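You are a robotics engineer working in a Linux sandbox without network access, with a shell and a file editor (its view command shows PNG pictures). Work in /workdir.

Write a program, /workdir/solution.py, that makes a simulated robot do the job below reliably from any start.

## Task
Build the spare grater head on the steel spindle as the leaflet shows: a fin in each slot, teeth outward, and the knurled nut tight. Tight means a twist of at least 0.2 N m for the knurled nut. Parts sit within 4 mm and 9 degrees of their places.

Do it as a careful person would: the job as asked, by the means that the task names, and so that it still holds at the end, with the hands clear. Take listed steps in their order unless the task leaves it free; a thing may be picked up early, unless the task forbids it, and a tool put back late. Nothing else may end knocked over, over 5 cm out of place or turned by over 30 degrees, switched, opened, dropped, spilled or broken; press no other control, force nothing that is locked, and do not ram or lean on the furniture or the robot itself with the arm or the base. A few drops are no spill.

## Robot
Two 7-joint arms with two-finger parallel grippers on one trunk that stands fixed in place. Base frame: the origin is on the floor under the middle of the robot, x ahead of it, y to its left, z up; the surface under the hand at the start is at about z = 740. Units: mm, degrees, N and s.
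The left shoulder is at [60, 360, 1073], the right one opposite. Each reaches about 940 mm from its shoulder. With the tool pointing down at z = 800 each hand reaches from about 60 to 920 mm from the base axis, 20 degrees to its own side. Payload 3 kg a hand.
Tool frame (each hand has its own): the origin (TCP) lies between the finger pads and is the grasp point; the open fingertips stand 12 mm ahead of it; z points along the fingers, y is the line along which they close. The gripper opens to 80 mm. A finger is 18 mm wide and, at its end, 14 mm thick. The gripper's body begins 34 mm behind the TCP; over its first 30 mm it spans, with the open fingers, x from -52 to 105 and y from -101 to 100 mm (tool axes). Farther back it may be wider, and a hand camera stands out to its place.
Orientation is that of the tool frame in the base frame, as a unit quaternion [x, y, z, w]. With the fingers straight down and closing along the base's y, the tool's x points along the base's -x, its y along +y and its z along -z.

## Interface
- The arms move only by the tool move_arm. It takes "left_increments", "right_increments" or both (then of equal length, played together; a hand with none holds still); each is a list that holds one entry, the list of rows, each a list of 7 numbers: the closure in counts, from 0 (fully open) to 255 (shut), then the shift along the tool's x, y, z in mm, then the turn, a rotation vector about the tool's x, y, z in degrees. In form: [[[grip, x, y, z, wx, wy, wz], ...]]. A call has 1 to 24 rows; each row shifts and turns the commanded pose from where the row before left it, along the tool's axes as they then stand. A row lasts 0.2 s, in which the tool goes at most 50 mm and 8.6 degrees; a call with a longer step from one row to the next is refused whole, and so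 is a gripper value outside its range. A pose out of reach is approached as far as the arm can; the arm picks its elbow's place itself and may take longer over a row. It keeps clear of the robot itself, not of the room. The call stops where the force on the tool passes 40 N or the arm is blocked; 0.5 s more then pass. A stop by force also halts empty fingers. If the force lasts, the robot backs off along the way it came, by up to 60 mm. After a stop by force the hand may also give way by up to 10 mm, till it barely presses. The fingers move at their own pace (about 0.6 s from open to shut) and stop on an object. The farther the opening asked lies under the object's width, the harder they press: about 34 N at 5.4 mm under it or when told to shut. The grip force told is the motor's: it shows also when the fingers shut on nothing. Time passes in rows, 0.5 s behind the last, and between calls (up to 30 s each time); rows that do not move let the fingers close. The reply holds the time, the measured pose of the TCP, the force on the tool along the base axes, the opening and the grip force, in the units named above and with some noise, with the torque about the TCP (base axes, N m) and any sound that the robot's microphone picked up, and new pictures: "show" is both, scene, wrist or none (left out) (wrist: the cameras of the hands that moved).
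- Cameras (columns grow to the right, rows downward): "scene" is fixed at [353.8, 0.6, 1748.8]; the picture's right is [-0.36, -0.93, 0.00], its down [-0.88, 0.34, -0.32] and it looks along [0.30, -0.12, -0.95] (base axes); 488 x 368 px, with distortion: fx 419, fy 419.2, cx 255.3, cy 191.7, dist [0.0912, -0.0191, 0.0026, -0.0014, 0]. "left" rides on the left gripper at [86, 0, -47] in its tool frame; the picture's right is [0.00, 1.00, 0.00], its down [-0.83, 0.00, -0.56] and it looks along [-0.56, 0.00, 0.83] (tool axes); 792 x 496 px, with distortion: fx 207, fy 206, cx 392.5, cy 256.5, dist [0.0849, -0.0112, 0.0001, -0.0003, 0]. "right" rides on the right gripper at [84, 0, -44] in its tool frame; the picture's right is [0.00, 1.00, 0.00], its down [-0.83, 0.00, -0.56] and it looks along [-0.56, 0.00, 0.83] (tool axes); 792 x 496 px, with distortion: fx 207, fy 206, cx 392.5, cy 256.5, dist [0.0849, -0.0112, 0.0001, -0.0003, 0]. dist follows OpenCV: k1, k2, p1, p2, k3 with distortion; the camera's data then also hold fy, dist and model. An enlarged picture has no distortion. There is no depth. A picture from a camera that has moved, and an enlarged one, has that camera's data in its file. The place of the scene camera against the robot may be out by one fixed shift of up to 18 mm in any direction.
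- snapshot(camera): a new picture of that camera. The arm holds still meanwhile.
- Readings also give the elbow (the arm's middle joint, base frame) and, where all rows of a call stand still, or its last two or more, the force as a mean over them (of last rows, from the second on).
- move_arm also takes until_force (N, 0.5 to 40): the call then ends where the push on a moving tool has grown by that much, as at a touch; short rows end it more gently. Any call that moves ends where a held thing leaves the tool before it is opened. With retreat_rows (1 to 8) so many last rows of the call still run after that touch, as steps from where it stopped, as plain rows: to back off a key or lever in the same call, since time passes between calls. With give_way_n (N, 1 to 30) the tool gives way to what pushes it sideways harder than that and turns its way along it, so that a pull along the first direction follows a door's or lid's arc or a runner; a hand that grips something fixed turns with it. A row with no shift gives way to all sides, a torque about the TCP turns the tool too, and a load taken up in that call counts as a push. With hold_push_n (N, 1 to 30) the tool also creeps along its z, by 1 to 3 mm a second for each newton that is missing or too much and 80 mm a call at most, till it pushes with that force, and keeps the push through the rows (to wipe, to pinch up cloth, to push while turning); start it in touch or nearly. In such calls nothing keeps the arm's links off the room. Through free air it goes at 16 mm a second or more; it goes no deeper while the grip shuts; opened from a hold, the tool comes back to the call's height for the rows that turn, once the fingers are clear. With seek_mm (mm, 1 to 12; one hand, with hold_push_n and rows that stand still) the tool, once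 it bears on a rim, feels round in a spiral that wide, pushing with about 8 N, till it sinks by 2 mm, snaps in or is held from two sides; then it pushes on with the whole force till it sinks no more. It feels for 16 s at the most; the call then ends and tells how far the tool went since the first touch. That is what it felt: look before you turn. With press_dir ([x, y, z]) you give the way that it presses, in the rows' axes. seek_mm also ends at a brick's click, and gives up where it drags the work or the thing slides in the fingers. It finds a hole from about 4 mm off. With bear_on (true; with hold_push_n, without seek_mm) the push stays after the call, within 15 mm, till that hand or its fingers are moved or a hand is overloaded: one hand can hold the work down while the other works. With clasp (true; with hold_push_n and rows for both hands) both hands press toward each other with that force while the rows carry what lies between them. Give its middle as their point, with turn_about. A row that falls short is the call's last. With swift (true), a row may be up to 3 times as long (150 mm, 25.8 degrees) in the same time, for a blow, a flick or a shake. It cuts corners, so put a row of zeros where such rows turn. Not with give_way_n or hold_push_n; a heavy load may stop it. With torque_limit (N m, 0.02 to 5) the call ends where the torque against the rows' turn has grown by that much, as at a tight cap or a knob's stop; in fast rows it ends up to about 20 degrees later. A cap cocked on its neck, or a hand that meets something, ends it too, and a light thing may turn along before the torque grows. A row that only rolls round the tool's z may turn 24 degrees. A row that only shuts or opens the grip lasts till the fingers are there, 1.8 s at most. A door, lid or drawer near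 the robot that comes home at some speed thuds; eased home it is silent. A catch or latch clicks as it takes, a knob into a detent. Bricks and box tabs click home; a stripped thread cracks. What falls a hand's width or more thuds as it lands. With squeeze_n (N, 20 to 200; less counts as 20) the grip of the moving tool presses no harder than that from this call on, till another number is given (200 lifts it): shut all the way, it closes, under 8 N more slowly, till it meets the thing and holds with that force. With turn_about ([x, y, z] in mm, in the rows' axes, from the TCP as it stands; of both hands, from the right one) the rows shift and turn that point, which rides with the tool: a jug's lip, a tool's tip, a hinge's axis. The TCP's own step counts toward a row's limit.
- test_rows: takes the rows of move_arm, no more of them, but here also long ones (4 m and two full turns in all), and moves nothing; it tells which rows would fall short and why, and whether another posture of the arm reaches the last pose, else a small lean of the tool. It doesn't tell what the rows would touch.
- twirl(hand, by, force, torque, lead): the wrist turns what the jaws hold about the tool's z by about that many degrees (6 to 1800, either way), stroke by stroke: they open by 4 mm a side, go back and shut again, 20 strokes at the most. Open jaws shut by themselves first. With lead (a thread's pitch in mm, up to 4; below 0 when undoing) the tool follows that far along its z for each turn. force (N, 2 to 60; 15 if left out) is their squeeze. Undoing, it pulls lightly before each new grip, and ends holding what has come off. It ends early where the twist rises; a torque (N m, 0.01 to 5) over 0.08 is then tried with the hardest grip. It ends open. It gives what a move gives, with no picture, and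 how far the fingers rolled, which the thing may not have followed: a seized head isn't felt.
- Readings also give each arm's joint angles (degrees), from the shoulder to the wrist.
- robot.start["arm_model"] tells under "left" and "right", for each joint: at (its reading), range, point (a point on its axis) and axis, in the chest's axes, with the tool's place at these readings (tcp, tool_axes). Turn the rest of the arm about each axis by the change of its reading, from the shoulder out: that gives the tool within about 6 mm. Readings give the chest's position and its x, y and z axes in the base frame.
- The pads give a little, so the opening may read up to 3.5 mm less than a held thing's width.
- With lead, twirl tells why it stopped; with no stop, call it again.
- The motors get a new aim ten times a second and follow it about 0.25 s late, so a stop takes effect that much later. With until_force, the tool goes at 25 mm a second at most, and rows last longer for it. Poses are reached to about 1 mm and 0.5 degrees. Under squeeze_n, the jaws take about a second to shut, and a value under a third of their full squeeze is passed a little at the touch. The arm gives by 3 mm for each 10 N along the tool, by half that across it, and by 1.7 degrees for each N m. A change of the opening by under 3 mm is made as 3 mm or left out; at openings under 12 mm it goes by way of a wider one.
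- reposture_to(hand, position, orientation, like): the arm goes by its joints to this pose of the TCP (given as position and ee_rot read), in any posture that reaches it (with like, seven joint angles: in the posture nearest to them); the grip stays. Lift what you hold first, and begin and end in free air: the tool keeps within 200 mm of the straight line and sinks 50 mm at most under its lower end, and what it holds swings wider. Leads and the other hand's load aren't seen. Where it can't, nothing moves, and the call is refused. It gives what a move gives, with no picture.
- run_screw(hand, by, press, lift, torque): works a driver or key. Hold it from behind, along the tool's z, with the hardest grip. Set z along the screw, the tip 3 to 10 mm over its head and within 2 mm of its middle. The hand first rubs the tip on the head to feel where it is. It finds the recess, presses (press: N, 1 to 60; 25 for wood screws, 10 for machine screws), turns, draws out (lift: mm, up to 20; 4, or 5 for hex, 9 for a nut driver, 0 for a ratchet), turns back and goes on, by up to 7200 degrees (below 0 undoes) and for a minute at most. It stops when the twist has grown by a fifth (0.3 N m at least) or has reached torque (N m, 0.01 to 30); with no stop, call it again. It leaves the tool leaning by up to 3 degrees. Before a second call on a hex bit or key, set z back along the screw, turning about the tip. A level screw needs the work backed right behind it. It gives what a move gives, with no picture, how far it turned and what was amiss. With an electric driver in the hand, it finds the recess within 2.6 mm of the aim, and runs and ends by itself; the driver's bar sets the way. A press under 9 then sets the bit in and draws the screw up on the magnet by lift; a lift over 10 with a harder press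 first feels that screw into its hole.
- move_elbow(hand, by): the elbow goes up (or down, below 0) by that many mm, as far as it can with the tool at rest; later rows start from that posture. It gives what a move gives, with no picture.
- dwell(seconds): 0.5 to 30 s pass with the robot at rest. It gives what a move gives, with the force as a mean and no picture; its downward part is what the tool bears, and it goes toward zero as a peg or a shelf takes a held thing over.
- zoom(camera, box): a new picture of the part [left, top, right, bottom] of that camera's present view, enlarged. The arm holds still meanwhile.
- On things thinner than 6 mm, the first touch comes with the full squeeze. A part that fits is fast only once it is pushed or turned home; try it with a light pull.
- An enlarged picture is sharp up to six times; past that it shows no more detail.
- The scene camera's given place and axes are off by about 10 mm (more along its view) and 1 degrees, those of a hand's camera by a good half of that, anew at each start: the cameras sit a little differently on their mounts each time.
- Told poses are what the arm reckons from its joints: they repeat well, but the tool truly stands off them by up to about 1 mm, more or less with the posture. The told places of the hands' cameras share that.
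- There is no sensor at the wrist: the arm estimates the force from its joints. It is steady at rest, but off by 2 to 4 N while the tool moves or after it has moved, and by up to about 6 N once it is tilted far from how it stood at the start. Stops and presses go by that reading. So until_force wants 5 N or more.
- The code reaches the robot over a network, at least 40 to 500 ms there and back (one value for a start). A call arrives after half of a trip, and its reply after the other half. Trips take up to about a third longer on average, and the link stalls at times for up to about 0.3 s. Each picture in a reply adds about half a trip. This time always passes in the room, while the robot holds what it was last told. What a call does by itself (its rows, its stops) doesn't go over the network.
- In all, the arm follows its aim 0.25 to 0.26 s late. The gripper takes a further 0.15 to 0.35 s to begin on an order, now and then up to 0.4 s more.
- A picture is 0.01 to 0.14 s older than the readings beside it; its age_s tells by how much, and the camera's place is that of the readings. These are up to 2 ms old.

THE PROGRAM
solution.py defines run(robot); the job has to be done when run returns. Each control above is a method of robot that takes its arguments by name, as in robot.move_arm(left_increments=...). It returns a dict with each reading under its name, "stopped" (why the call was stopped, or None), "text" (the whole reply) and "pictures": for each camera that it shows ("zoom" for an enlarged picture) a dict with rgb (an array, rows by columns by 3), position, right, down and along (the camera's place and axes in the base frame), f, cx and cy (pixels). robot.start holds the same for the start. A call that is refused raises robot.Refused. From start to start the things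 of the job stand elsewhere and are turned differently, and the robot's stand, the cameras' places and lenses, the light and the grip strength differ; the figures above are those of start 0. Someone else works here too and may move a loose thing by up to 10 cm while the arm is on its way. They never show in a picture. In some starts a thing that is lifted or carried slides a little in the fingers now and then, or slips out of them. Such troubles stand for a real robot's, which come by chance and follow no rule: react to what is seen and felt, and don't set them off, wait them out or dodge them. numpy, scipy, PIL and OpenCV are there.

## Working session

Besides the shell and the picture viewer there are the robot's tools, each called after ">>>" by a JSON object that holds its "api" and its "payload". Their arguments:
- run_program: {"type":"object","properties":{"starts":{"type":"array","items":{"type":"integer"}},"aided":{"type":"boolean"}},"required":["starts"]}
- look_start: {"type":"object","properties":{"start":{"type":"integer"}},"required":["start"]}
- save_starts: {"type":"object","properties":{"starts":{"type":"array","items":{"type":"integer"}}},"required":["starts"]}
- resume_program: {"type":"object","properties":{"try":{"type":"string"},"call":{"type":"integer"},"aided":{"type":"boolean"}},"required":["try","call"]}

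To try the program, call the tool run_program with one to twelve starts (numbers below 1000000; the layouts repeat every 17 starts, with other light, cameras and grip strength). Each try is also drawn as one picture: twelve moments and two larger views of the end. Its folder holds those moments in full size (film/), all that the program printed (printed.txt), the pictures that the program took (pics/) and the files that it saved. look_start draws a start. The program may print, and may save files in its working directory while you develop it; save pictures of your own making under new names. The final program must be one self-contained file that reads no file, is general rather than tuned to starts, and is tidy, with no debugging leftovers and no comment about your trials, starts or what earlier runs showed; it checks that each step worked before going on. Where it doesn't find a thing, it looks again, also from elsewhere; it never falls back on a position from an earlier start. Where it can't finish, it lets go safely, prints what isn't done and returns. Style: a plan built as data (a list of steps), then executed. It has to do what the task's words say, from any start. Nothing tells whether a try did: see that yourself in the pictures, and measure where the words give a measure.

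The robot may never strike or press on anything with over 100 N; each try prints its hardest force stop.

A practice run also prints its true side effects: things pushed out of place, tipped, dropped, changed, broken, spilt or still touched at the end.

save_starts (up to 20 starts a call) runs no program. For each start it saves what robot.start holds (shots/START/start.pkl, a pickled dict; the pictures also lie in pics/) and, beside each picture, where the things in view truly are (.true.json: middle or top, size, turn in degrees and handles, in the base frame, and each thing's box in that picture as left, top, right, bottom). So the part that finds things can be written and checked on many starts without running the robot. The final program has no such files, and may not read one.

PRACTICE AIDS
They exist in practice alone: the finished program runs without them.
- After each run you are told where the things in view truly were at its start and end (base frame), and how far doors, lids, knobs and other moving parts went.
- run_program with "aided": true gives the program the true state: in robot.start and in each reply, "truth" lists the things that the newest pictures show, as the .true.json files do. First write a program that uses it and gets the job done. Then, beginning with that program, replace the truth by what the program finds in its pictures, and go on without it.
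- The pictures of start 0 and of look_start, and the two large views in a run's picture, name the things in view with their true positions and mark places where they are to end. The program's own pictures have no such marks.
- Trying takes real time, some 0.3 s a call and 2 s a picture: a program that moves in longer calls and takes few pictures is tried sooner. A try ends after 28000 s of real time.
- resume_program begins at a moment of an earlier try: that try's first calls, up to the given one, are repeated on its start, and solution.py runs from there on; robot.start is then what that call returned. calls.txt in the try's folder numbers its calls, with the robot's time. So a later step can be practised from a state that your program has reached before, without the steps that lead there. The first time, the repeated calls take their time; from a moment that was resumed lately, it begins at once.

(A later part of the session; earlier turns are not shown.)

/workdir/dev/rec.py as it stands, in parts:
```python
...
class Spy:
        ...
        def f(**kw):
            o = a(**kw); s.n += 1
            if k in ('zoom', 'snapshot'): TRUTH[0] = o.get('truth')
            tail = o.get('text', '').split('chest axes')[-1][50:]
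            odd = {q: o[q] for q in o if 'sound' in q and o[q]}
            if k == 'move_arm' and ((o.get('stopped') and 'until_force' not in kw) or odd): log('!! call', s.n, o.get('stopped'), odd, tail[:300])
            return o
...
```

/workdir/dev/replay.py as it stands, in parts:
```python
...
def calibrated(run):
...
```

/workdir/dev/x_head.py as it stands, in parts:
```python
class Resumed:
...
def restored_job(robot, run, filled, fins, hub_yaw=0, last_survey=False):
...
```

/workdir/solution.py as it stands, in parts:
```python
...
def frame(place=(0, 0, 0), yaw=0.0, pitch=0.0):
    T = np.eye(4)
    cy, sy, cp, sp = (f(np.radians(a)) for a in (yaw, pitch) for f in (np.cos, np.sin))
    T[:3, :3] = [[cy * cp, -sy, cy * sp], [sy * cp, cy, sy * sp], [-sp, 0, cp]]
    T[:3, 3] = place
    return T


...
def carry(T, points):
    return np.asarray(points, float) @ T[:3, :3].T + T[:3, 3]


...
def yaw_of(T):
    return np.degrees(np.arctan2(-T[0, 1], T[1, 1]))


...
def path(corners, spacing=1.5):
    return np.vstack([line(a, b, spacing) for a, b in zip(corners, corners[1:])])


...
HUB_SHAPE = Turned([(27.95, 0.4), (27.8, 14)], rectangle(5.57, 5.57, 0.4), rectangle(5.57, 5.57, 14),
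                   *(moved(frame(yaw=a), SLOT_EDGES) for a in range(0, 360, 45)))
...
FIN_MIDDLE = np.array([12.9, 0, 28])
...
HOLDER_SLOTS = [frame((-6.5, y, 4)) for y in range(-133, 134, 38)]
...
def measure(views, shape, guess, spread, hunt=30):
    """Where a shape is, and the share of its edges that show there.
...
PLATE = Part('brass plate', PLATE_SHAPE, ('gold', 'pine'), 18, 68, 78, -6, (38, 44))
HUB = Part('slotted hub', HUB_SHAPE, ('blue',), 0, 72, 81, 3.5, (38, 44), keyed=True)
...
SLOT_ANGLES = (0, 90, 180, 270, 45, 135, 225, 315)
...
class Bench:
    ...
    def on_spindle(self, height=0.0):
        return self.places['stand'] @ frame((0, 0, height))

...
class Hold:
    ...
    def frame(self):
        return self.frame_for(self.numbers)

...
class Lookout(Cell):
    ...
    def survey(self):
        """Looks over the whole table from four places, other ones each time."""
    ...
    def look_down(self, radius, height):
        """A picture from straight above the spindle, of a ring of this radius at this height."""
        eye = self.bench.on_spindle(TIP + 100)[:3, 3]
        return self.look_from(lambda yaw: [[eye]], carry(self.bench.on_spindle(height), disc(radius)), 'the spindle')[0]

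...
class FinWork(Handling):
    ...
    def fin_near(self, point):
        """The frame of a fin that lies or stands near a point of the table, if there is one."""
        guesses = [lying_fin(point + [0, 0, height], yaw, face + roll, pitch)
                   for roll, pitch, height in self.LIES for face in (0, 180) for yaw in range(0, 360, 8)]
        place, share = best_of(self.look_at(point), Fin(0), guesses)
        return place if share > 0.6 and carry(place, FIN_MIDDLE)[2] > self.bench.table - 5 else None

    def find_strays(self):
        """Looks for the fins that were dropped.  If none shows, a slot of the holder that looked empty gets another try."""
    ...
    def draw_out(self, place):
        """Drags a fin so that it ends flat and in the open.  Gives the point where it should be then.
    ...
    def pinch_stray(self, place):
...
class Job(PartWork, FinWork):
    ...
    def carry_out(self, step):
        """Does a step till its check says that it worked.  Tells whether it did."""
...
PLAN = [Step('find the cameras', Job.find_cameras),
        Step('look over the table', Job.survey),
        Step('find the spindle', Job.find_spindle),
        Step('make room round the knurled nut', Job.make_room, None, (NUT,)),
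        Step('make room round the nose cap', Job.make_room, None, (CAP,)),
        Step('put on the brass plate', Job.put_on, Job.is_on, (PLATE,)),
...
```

View /workdir/runs/054_start97/film.png

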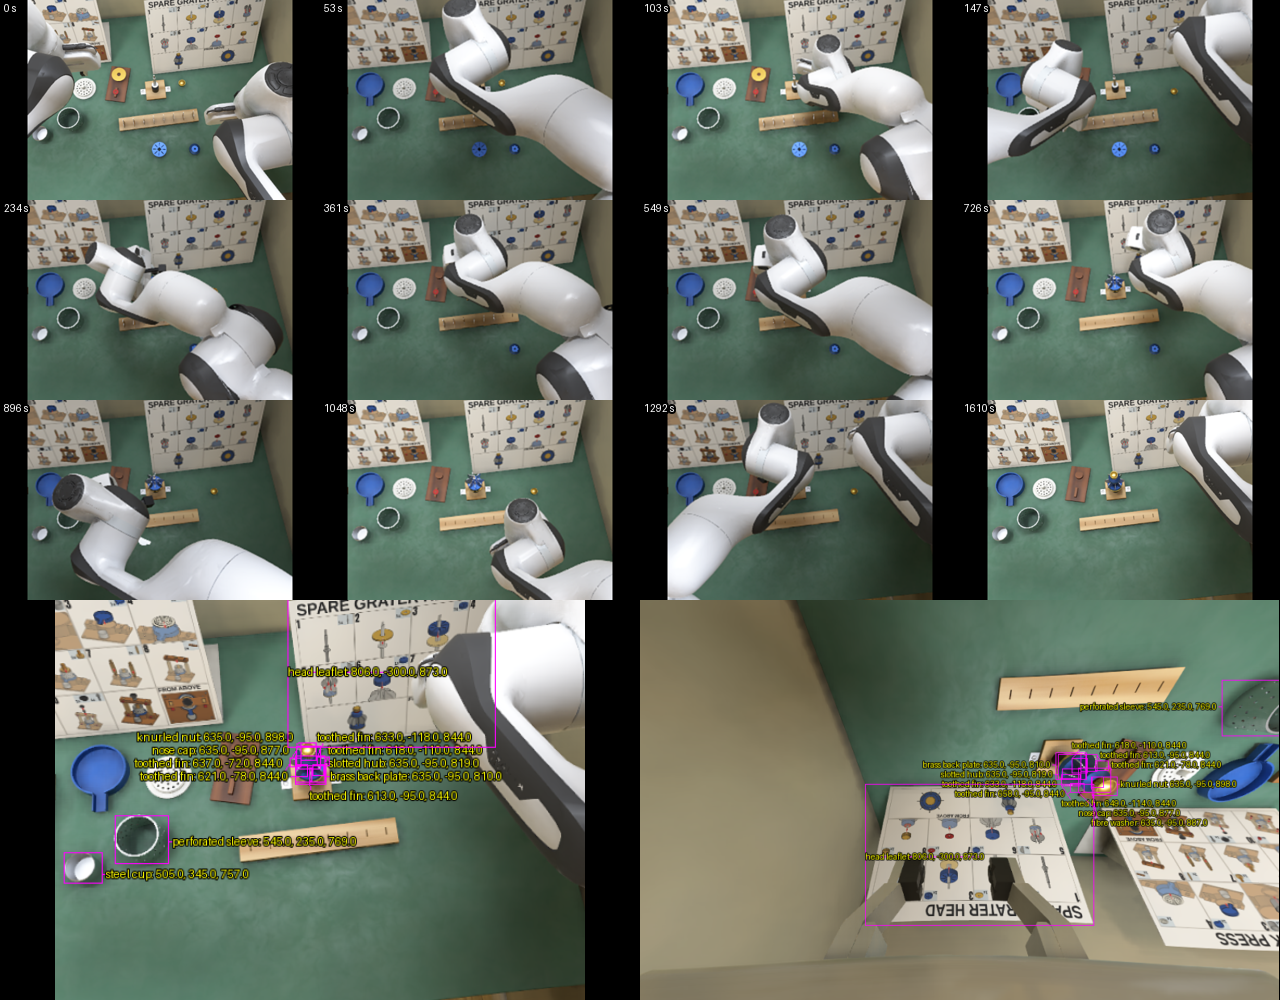

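```bash
cd /workdir; export OMP_NUM_THREADS=1; cmp solution.py runs/054_start97/solution.py && echo "same as run"; sed -n 1,290p runs/051_start80/log.txt | grep "^== \|^survey" | tail -5 | cut -c1-140; grep -n "SLOT_ANGLES =" dev/src/*.py; tail -22 dev/rec.py; sed -n '920,936p' runs/052_start93/calls.txt | tr '\n' ';'; ls shots | tr '\n' ' '; python3 - <<'EOF'
import sys; sys.path.insert(0,'dev')
import os; os.chdir('dev')
from replay import *
os.chdir('/workdir')
job=calibrated('runs/052_start93'); h=job.bench.places['holder']
print('slot', min(range(8),key=lambda f:np.linalg.norm((h@HOLDER_SLOTS[f])[:2,3]-[530,4])))
EOF
```

```text
same as run
survey {'stand': [635.8, -95.2, 739.9, -0.1], 'holder': [508.0, -100.0, 739.9, 180.0], 'rest': [680.0, 52.0, 739.9, -14.0], 'drain disc': [6
survey {'stand': [635.8, -95.2, 739.9, -0.1], 'holder': [508.0, -100.0, 739.9, 180.0], 'rest': [678.0, 52.0, 739.9, -14.0], 'drain disc': [6
== put a fin in the slot at 135 degrees
== put a fin in the slot at 225 degrees
survey {'stand': [635.8, -95.2, 739.9, -0.1], 'holder': [508.0, -100.0, 739.9, 180.0], 'rest': [680.0, 52.0, 739.9, -14.0], 'drain disc': [6
dev/src/f_bench.py:42:SLOT_ANGLES = (0, 90, 180, 270, 45, 135, 225, 315)
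                    f=L.focal, c=L.centre, dist=L.distortion, line=len(LOG), truth=TRUTH[0], **kw))
    return v
class Spy:
    def __init__(s, r): s.r = r; s.n = 0
    def __getattr__(s, k):
        a = getattr(s.r, k)
        if k in ('start', 'Refused'): return a
        def f(**kw):
            o = a(**kw); s.n += 1
            if k in ('zoom', 'snapshot'): TRUTH[0] = o.get('truth')
            tail = o.get('text', '').split('chest axes')[-1][50:]
            odd = {q: o[q] for q in o if 'sound' in q and o[q]}
            if k == 'move_arm' and ((o.get('stopped') and 'until_force' not in kw) or odd): log('!! call', s.n, o.get('stopped'), odd, tail[:300])
            return o
        return f
_run = run
def run(robot):
    try: _run(Spy(robot))
    except Exception: log('CRASH', traceback.format_exc()); print(traceback.format_exc()[-600:])
    finally:
        log('cpu', time.process_time())
        pickle.dump(REC, open('rec.pkl', 'wb')); open('log.txt', 'w').write('\n'.join(LOG) + '\n')
920 1393.5 s move_arm;921 1395.4 s move_arm;922 1397.7 s move_arm;923 1399.9 s move_arm;924 1401.0 s move_arm;925 1403.9 s move_arm;926 1404.1 s snapshot;927 1407.3 s move_arm;928 1409.7 s move_arm;929 1411.0 s move_arm;930 1411.2 s snapshot;931 1413.0 s move_arm;932 1415.1 s move_arm;933 1418.2 s move_arm;934 1420.6 s move_arm;935 1421.9 s move_arm;936 1423.3 s move_arm;0 1 10 11 12 13 14 15 16 2 3 4 5 6 7 8 86 89 9 93 slot 3
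```

```bash
cd /workdir; export OMP_NUM_THREADS=1; ls runs/052_start93/pics | grep png | awk -F_ '$1>900 && $1<960' | tr '\n' ' '; wc -l runs/052_start93/calls.txt; grep -n "snapshot" runs/052_start93/calls.txt | awk '{printf "%s ", $1}' | sed 's/:[0-9]*//g' | cut -c1-400
cat > dev/x_tip.py <<'EOF'

def _run(robot):
    job = restored_job(robot, '051_start80', 6, [], -0.6)
    job.survey()
    place = job.fin_near(np.array([462., -72., job.bench.table]))
    for _ in range(3):
        print('fin', carry(place, FIN_MIDDLE).round(1), 'tilt', round(np.degrees(np.arccos(abs(place[2, 1])))))
        if abs(place[2, 1]) > 0.98: break
        point = job.draw_out(place)
        print('drawn to', point.round(1))
        place = job.fin_near(point)
EOF
cat dev/src/*.py dev/rec.py dev/x_head.py dev/x_tip.py > solution.py; python3 -m py_compile solution.py
```

```text
925_zoom.png 927_zoom.png 931_left.png 935_left.png 943_right.png 948_right.png 955_zoom.png 957_zoom.png 1383 runs/052_start93/calls.txt
13 17 24 30 222 226 233 238 549 553 560 566 593 597 604 609 619 623 630 635 724 728 735 741 752 756 763 769 870 874 881 886 899 903 910 916 926 930 937 943 952 956 963 968 979 983 990 996 1005 1011 1018 1024 1035 1039 1046 1051 1060 1065 1072 1076 1086 1090 1097 1103 1117 1122 1130 1136 1147 1151 1158 1163 1171 1175 1182 1188 1198 1202 1209 1214 1223 1227 1234 1239 1249 1254 1261 1267 1276 1280 12
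```

>>> {"api": "resume_program", "payload": {"try": "051_start80", "call": 601}}

```text
start 80: the program ran to its end; ended at 845 s after 31 calls; force stops 0; side effects: none; picture: runs/055_start80/film.png
truly, at the start (base frame, mm): brass back plate middle [713.0, 46.0, 760.0], turned -14.0 degrees; slotted hub middle [395.0, -85.0, 747.0], turned 36.0 degrees; toothed fin middle [501.0, 38.0, 772.0], turned -179.0 degrees; toothed fin middle [502.0, 0.0, 772.0], turned -179.0 degrees; toothed fin middle [502.0, -38.0, 772.0], turned -179.0 degrees; toothed fin middle [503.0, -76.0, 772.0], turned -179.0 degrees; toothed fin middle [503.0, -114.0, 772.0], turned -179.0 degrees; toothed fin middle [504.0, -152.0, 772.0], turned -179.0 degrees; toothed fin middle [504.0, -190.0, 772.0], turned -179.0 degrees; toothed fin middle [505.0, -228.0, 772.0], turned -179.0 degrees; nose cap middle [381.0, -218.0, 749.0], turned 28.0 degrees; fibre washer middle [641.0, 64.0, 759.0], turned -14.0 degrees; knurled nut middle [651.0, -206.0, 750.0], turned 141.0 degrees; perforated sleeve middle [545.0, 235.0, 769.0], turned 0.0 degrees; steel spindle middle [635.0, -95.0, 825.0], turned -90.0 degrees; drain disc middle [675.0, 190.0, 755.0], turned 0.0 degrees
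truly, at the end (base frame, mm): brass back plate middle [635.0, -95.0, 810.0], turned -158.0 degrees; slotted hub middle [635.0, -95.0, 819.0], turned 0.0 degrees; toothed fin middle [635.0, -72.0, 844.0], turned 91.0 degrees; toothed fin middle [618.0, -79.0, 844.0], turned 134.0 degrees; toothed fin middle [651.0, -78.0, 844.0], turned 45.0 degrees; toothed fin middle [463.0, -71.0, 753.0], turned 1.0 degrees; toothed fin middle [608.0, -178.0, 741.0], turned -150.0 degrees; toothed fin middle [635.0, -119.0, 845.0], turned -90.0 degrees; toothed fin middle [612.0, -96.0, 844.0], turned -180.0 degrees; toothed fin middle [657.0, -95.0, 844.0], turned 0.0 degrees; nose cap middle [381.0, -218.0, 749.0], turned 28.0 degrees; fibre washer middle [641.0, 64.0, 759.0], turned -14.0 degrees; knurled nut middle [601.0, -331.0, 750.0], turned 136.0 degrees; fin holder middle [510.0, -98.0, 747.0], turned -89.0 degrees; steel spindle middle [635.0, -95.0, 825.0], turned -90.0 degrees; washer rest middle [679.0, 54.0, 749.0], turned -104.0 degrees
fin [462.  -70.7 754.4] tilt 89
^^^^^^^^^^
  File "solution.py", line 2143, in _run
    point = job.draw_out(place)
  File "solution.py", line 1882, in draw_out
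    return below + 0.6 * self.drag([np.r_[middle[:2], bulk[:, 2].max()]], bulk, merit, lengths=(25,), rows=5)
                         ~~~~~~~~~^^^^^^^^^^^^^^^^^^^^^^^^^^^^^^^^^^^^^^^^^^^^^^^^^^^^^^^^^^^^^^^^^^^^^^^^^^^
  File "solution.py", line 1346, in drag
    way = self.choose(ways, heights, 'draw a part out')
  File "solution.py", line 1145, in choose
    raise NoWay(f'there is no clear way to {what}')
<run_path>.NoWay: there is no clear way to draw a part out
```

```bash
cd /workdir; export OMP_NUM_THREADS=1
cat > dev/x_tip.py <<'EOF'

def _run(robot):
    job = restored_job(robot, '051_start80', 6, [], -0.6)
    job.hands[0].losses += [np.array([575.7, -94.2, 951.]), np.array([504.5, -71.4, 952.6])]
    job.find_strays()
    job.bench.strays.sort(key=lambda place: abs(place[2, 1]))
    hand = job.pinch_stray(job.bench.strays.pop(0))
    print('held', hand.side, hand.hold.thing)
EOF
cat dev/src/*.py dev/rec.py dev/x_head.py dev/x_tip.py > solution.py; python3 -m py_compile solution.py
```

```text
(no output)
```

>>> {"api": "resume_program", "payload": {"try": "051_start80", "call": 601}}

```text
start 80: the program ran to its end; ended at 950 s after 79 calls; force stops 0; side effects: gh fin3 is still touched; picture: runs/056_start80/film.png
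truly, at the start (base frame, mm): brass back plate middle [713.0, 46.0, 760.0], turned -14.0 degrees; slotted hub middle [395.0, -85.0, 747.0], turned 36.0 degrees; toothed fin middle [501.0, 38.0, 772.0], turned -179.0 degrees; toothed fin middle [502.0, 0.0, 772.0], turned -179.0 degrees; toothed fin middle [502.0, -38.0, 772.0], turned -179.0 degrees; toothed fin middle [503.0, -76.0, 772.0], turned -179.0 degrees; toothed fin middle [503.0, -114.0, 772.0], turned -179.0 degrees; toothed fin middle [504.0, -152.0, 772.0], turned -179.0 degrees; toothed fin middle [504.0, -190.0, 772.0], turned -179.0 degrees; toothed fin middle [505.0, -228.0, 772.0], turned -179.0 degrees; nose cap middle [381.0, -218.0, 749.0], turned 28.0 degrees; fibre washer middle [641.0, 64.0, 759.0], turned -14.0 degrees; knurled nut middle [651.0, -206.0, 750.0], turned 141.0 degrees; perforated sleeve middle [545.0, 235.0, 769.0], turned 0.0 degrees; steel spindle middle [635.0, -95.0, 825.0], turned -90.0 degrees; drain disc middle [675.0, 190.0, 755.0], turned 0.0 degrees
truly, at the end (base frame, mm): brass back plate middle [635.0, -95.0, 810.0], turned -158.0 degrees; slotted hub middle [635.0, -95.0, 819.0], turned 0.0 degrees; toothed fin middle [635.0, -72.0, 844.0], turned 91.0 degrees; toothed fin middle [618.0, -79.0, 844.0], turned 134.0 degrees; toothed fin middle [651.0, -78.0, 844.0], turned 45.0 degrees; toothed fin middle [455.0, -69.0, 767.0], turned -86.0 degrees; toothed fin middle [608.0, -178.0, 741.0], turned -150.0 degrees; toothed fin middle [635.0, -119.0, 845.0], turned -90.0 degrees; toothed fin middle [612.0, -96.0, 844.0], turned -180.0 degrees; toothed fin middle [657.0, -95.0, 844.0], turned 0.0 degrees; nose cap middle [381.0, -218.0, 749.0], turned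 28.0 degrees; fibre washer middle [641.0, 64.0, 759.0], turned -14.0 degrees; knurled nut middle [601.0, -331.0, 750.0], turned 136.0 degrees; fin holder middle [510.0, -98.0, 747.0], turned -89.0 degrees; steel spindle middle [635.0, -95.0, 825.0], turned -90.0 degrees; washer rest middle [679.0, 54.0, 749.0], turned -104.0 degrees
held left offered fin
```

```bash
cd /workdir; d=$(ls -d runs/*_start80 | tail -1); echo $d; grep -v "^at \|settle" $d/log.txt | cut -c1-190; cp dev/final_054.py solution.py
```

```text
runs/056_start80
  peaks pine [0.87, 0.24, 0.21]
  peaks walnut [0.71, 0.31, 0.26]
  peaks white [0.94, 0.53, 0.39]
  peaks gold [0.59, 0.28, 0.27]
  peaks blue [0.97, 0.61, 0.48]
  peaks blue [0.94, 0.6, 0.37]
  peaks red [0.85]
  peaks gold [0.92, 0.36, 0.31]
  peaks pine [0.93, 0.24]
  peaks walnut [0.88, 0.33, 0.28]
  peaks white [0.95, 0.53, 0.4]
  peaks blue [0.94, 0.61, 0.38]
  peaks red [0.85]
  peaks gold [0.94, 0.26]
survey {'stand': [635.8, -95.2, 739.9, -0.1], 'holder': [508.0, -100.0, 739.9, 180.0], 'rest': [678.0, 54.0, 739.9, -14.0], 'drain disc': [674.0, 186.0, 739.9, -0.0], 'nose cap': [382.0, -21
  news [[460.0, -72.0, 0.38], [608.0, -178.0, 0.58], [864.0, 18.0, 0.29], [812.0, -62.0, 0.12], [1022.0, 334.0, 0.32], [1048.0, 356.0, 0.31]]
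chose a view of the table right [423.51 -55.24 827.45 100.    12.  ] clear 16 strain 0.78
stray [460.   -72.   739.93] [461.35 -70.52 753.08] -178.86 tilt 88.16 0.87
chose a view of the table right [ 573.76 -211.03  843.96  180.      0.  ] clear 10 strain 0.80
stray [ 608.   -178.    739.93] [ 607.29 -177.01  741.5 ] -59.26 tilt 1.59 0.97
chose draw a part out left [ 448.85  -48.87  757.93 -210.      0.  ] clear 16 strain 0.84
drag [-12.5   21.65  -0.  ] [463.7 -70.6 778.7] [461.35 -70.52 767.57]
  dragged [451.  -47.8 772.7] None
chose a view of the table left [ 426.21  -78.23  823.33 -200.     12.  ] clear 16 strain 0.93
stray [453.85 -57.53 739.93] [456.59 -69.45 741.45] -174.66 tilt 0.97 0.79
chose the dropped fin left [ 463.55  -68.8   757.53 -174.66    0.  ] clear 6 strain 0.83
flat fin [456.34 -69.18 740.73] -174.72 0.51 pinch 0
pinch 24.90 17.80 [464.7 -69.4 752.3] 947.80
cpu 54.24
```

```bash
cd /workdir; export OMP_NUM_THREADS=1
cat > dev/x_doubt.py <<'EOF'

def _run(robot):
    job = Job(Resumed(robot, 93)); b = job.bench
    b.mounted = [PLATE, HUB]; b.filled = list(SLOT_ANGLES[:7]); b.fins = []; b.tried = set(range(8))
    for step in PLAN[:3]: assert job.carry_out(step)
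    view = job.look_down(44, 100)
    b.hub, share = max((measure([view], HUB_SHAPE, frame(b.on_spindle(73.5)[:3, 3], yaw), [1.5, 1.5, 0.5, 0, 0, 3], hunt=20) for yaw in (-8, -4, 0, 4)), key=lambda f: f[1])
    holder = b.places['holder']
    there = min(range(8), key=lambda f: np.linalg.norm((holder @ HOLDER_SLOTS[f])[:2, 3] - [530, 4]))
    b.doubts = [(there + 3) % 8, there]      # first a slot that is truly empty
    print('hub', round(yaw_of(b.hub), 1), round(share, 2), 'doubts', b.doubts)
    for step in PLAN[-5:]: print(step.name, job.carry_out(step))
EOF
cat dev/src/*.py dev/rec.py dev/x_head.py dev/x_doubt.py > solution.py; python3 -m py_compile solution.py
```

```text
(no output)
```

>>> {"api": "resume_program", "payload": {"try": "052_start93", "call": 886}}

```text
start 93: the program ran to its end; ended at 2290 s after 498 calls; force stops 1, the hardest at 40 N; side effects: none; picture: runs/057_start93/film.png
truly, at the start (base frame, mm): brass back plate middle [760.0, 43.0, 760.0], turned -19.0 degrees; slotted hub middle [541.0, -273.0, 747.0], turned -91.0 degrees; toothed fin middle [534.0, 116.0, 772.0], turned 176.0 degrees; toothed fin middle [531.0, 78.0, 772.0], turned 176.0 degrees; toothed fin middle [528.0, 40.0, 772.0], turned 176.0 degrees; toothed fin middle [525.0, 2.0, 772.0], turned 176.0 degrees; toothed fin middle [522.0, -35.0, 772.0], turned 176.0 degrees; toothed fin middle [520.0, -73.0, 772.0], turned 176.0 degrees; toothed fin middle [517.0, -111.0, 772.0], turned 176.0 degrees; toothed fin middle [514.0, -149.0, 772.0], turned 176.0 degrees; nose cap middle [634.0, -272.0, 749.0], turned -139.0 degrees; fibre washer middle [689.0, 67.0, 759.0], turned -19.0 degrees; knurled nut middle [760.0, -147.0, 750.0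], turned 18.0 degrees; perforated sleeve middle [595.0, 235.0, 769.0], turned 0.0 degrees; steel spindle middle [685.0, -95.0, 825.0], turned -90.0 degrees; steel cup middle [555.0, 345.0, 757.0], turned 0.0 degrees
truly, at the end (base frame, mm): brass back plate middle [686.0, -95.0, 810.0], turned -63.0 degrees; slotted hub middle [685.0, -95.0, 819.0], turned -98.0 degrees; toothed fin middle [689.0, -72.0, 844.0], turned 82.0 degrees; toothed fin middle [667.0, -108.0, 844.0], turned -143.0 degrees; toothed fin middle [673.0, -75.0, 844.0], turned 127.0 degrees; toothed fin middle [705.0, -82.0, 844.0], turned 37.0 degrees; toothed fin middle [684.0, -118.0, 844.0], turned -98.0 degrees; toothed fin middle [663.0, -90.0, 844.0], turned 172.0 degrees; toothed fin middle [708.0, -96.0, 844.0], turned -8.0 degrees; toothed fin middle [700.0, -112.0, 844.0], turned -53.0 degrees; nose cap middle [685.0, -95.0, 877.0], turned 112.0 degrees; fibre washer middle [685.0, -95.0, 887.0], turned 48.0 degrees; knurled nut middle [685.0, -95.0, 898.0], turned 32.0 degrees; steel cup middle [555.0, 345.0, 757.0], turned 0.0 degrees; perforated sleeve middle [595.0, 235.0, 769.0], turned 0.0 degrees; steel spindle middle [685.0, -95.0, 825.0], turned -96.0 degrees
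hub 1.8 0.75 doubts [6, 3]
Could not put a fin in the slot at 315 degrees: a fin is not to be seen.
Could not put a fin in the slot at 315 degrees: the fingers did not shut on the part.
Could not put a fin in the slot at 315 degrees: a fin is not to be seen.
put a fin in the slot at 315 degrees True
Could not put on the nose cap: what the right hand held has slipped out.
put on the nose cap True
put on the red washer True
screw the knurled nut tight True
take the hands away True
```

```bash
cd /workdir; d=$(ls -d runs/*_start93 | tail -1); echo $d; grep "^fin \|TROUBLE\|^shut\|^down\|^seat\|CRASH\|!!" $d/log.txt | cut -c1-170; cp dev/final_054.py solution.py; md5sum solution.py
```

```text
runs/057_start93
TROUBLE put a fin in the slot at 315 degrees: a fin is not to be seen.
seat fin False False
fin 6 [530.84 -15.05 740.34] 175.66 0.68 [-0.03 -0.72 -0.  ] 0.11
shut 0.00 15.70 [-21.77  -0.12  40.8   -0.11 179.95] [ 508.4 -108.3  785.2] 1598.80
TROUBLE put a fin in the slot at 315 degrees: the fingers did not shut on the part.
seat fin False False
fin 6 [530.7  -15.   740.45] 175.67 0.75 [-0.02 -0.7  -0.  ] 0.16
TROUBLE put a fin in the slot at 315 degrees: a fin is not to be seen.
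seat fin False False
fin 3 [530.52 -12.76 740.39] 175.70 0.83 [ 0.33 -0.02 -0.11] 0.36
shut 1.50 22.70 [-21.1   -0.17  40.89   0.35 179.46] [517.2   7.3 785.4] 1780.50
down [0.4 0. ] [ 0.36 -0.04 -0.83] False [1.6, 0.0, 0.0]
seat fin True True
shut 40.40 21.70 [-0.09  0.   14.82 -0.26 50.05] [ 635.  -270.   755.3] 1835.90
!! call 332 stopped in row 4 (right hand): the held thing left the tool; the commanded pose is now the measured one {}  [0.0001, -0.0001, 1.0]] / stops so far: 1, the har
TROUBLE put on the nose cap: what the right hand held has slipped out.
seat nose cap [-0.45 -0.5  -3.51] 0.06 0.27
seat nose cap [-1.89 -0.96  2.84] 0.06 0.28
seat nose cap [-0.86 -0.04  5.64] 0.06 0.30
seat nose cap [ 1.94  3.48 14.29] 0.06 0.24
seat nose cap [ 1.56 -3.32 16.63] 0.06 0.21
seat nose cap [-2.04  2.16 25.43] 0.06 0.20
shut 39.80 22.10 [ 0.51 -0.02 14.56  0.05 49.77] [ 655.  -254.   755.5] 1913.20
down [ 0.  0. -0.] [-0.42  0.06] 132.97 True [1.4, -0.6, -1.6]
down [ 0.7  0.  -0. ] [0.98 0.46] 130.57 True [1.9, 0.7, -1.6]
down [ 0.35  0.61 -0.  ] [1.2  0.79] 128.57 False [3.1, -0.3, 3.6]
seat nose cap [-0.08 -0.69  0.83] 0.06 0.94
shut 19.60 22.00 [-0.15 -0.01  8.48  0.03 45.18] [689.8  69.4 767.4] 1992.20
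down [ 0.  0. -0.] [ 0.22 -0.17] 150.07 False [2.0, -0.1, -0.2]
seat red washer [-1.11  1.49  0.81] 0.06 0.82
shut 26.40 22.00 [  -0.69    0.03   14.49    0.32 -170.02] [421.5  90.5 755.7] 2040.90
down [ 0.  0. -0.] [-0.18  0.11] 155.49 False [1.2, 0.6, 1.0]
seat knurled nut [0.28 1.83 1.38] 0.06 0.89
6462e260f1b7c86fd491742e92ce2abd  solution.py
```

```bash
cd /workdir; cmp solution.py runs/054_start103/solution.py && python3 -m py_compile solution.py && echo "solution.py is the file that ran the last 12 tries"; grep -c "slipped out" runs/054_*/printed.txt | grep -v ':0'
```

```text
solution.py is the file that ran the last 12 tries
runs/054_start100/printed.txt:1
runs/054_start80/printed.txt:2
runs/054_start95/printed.txt:1
runs/054_start97/printed.txt:4
```

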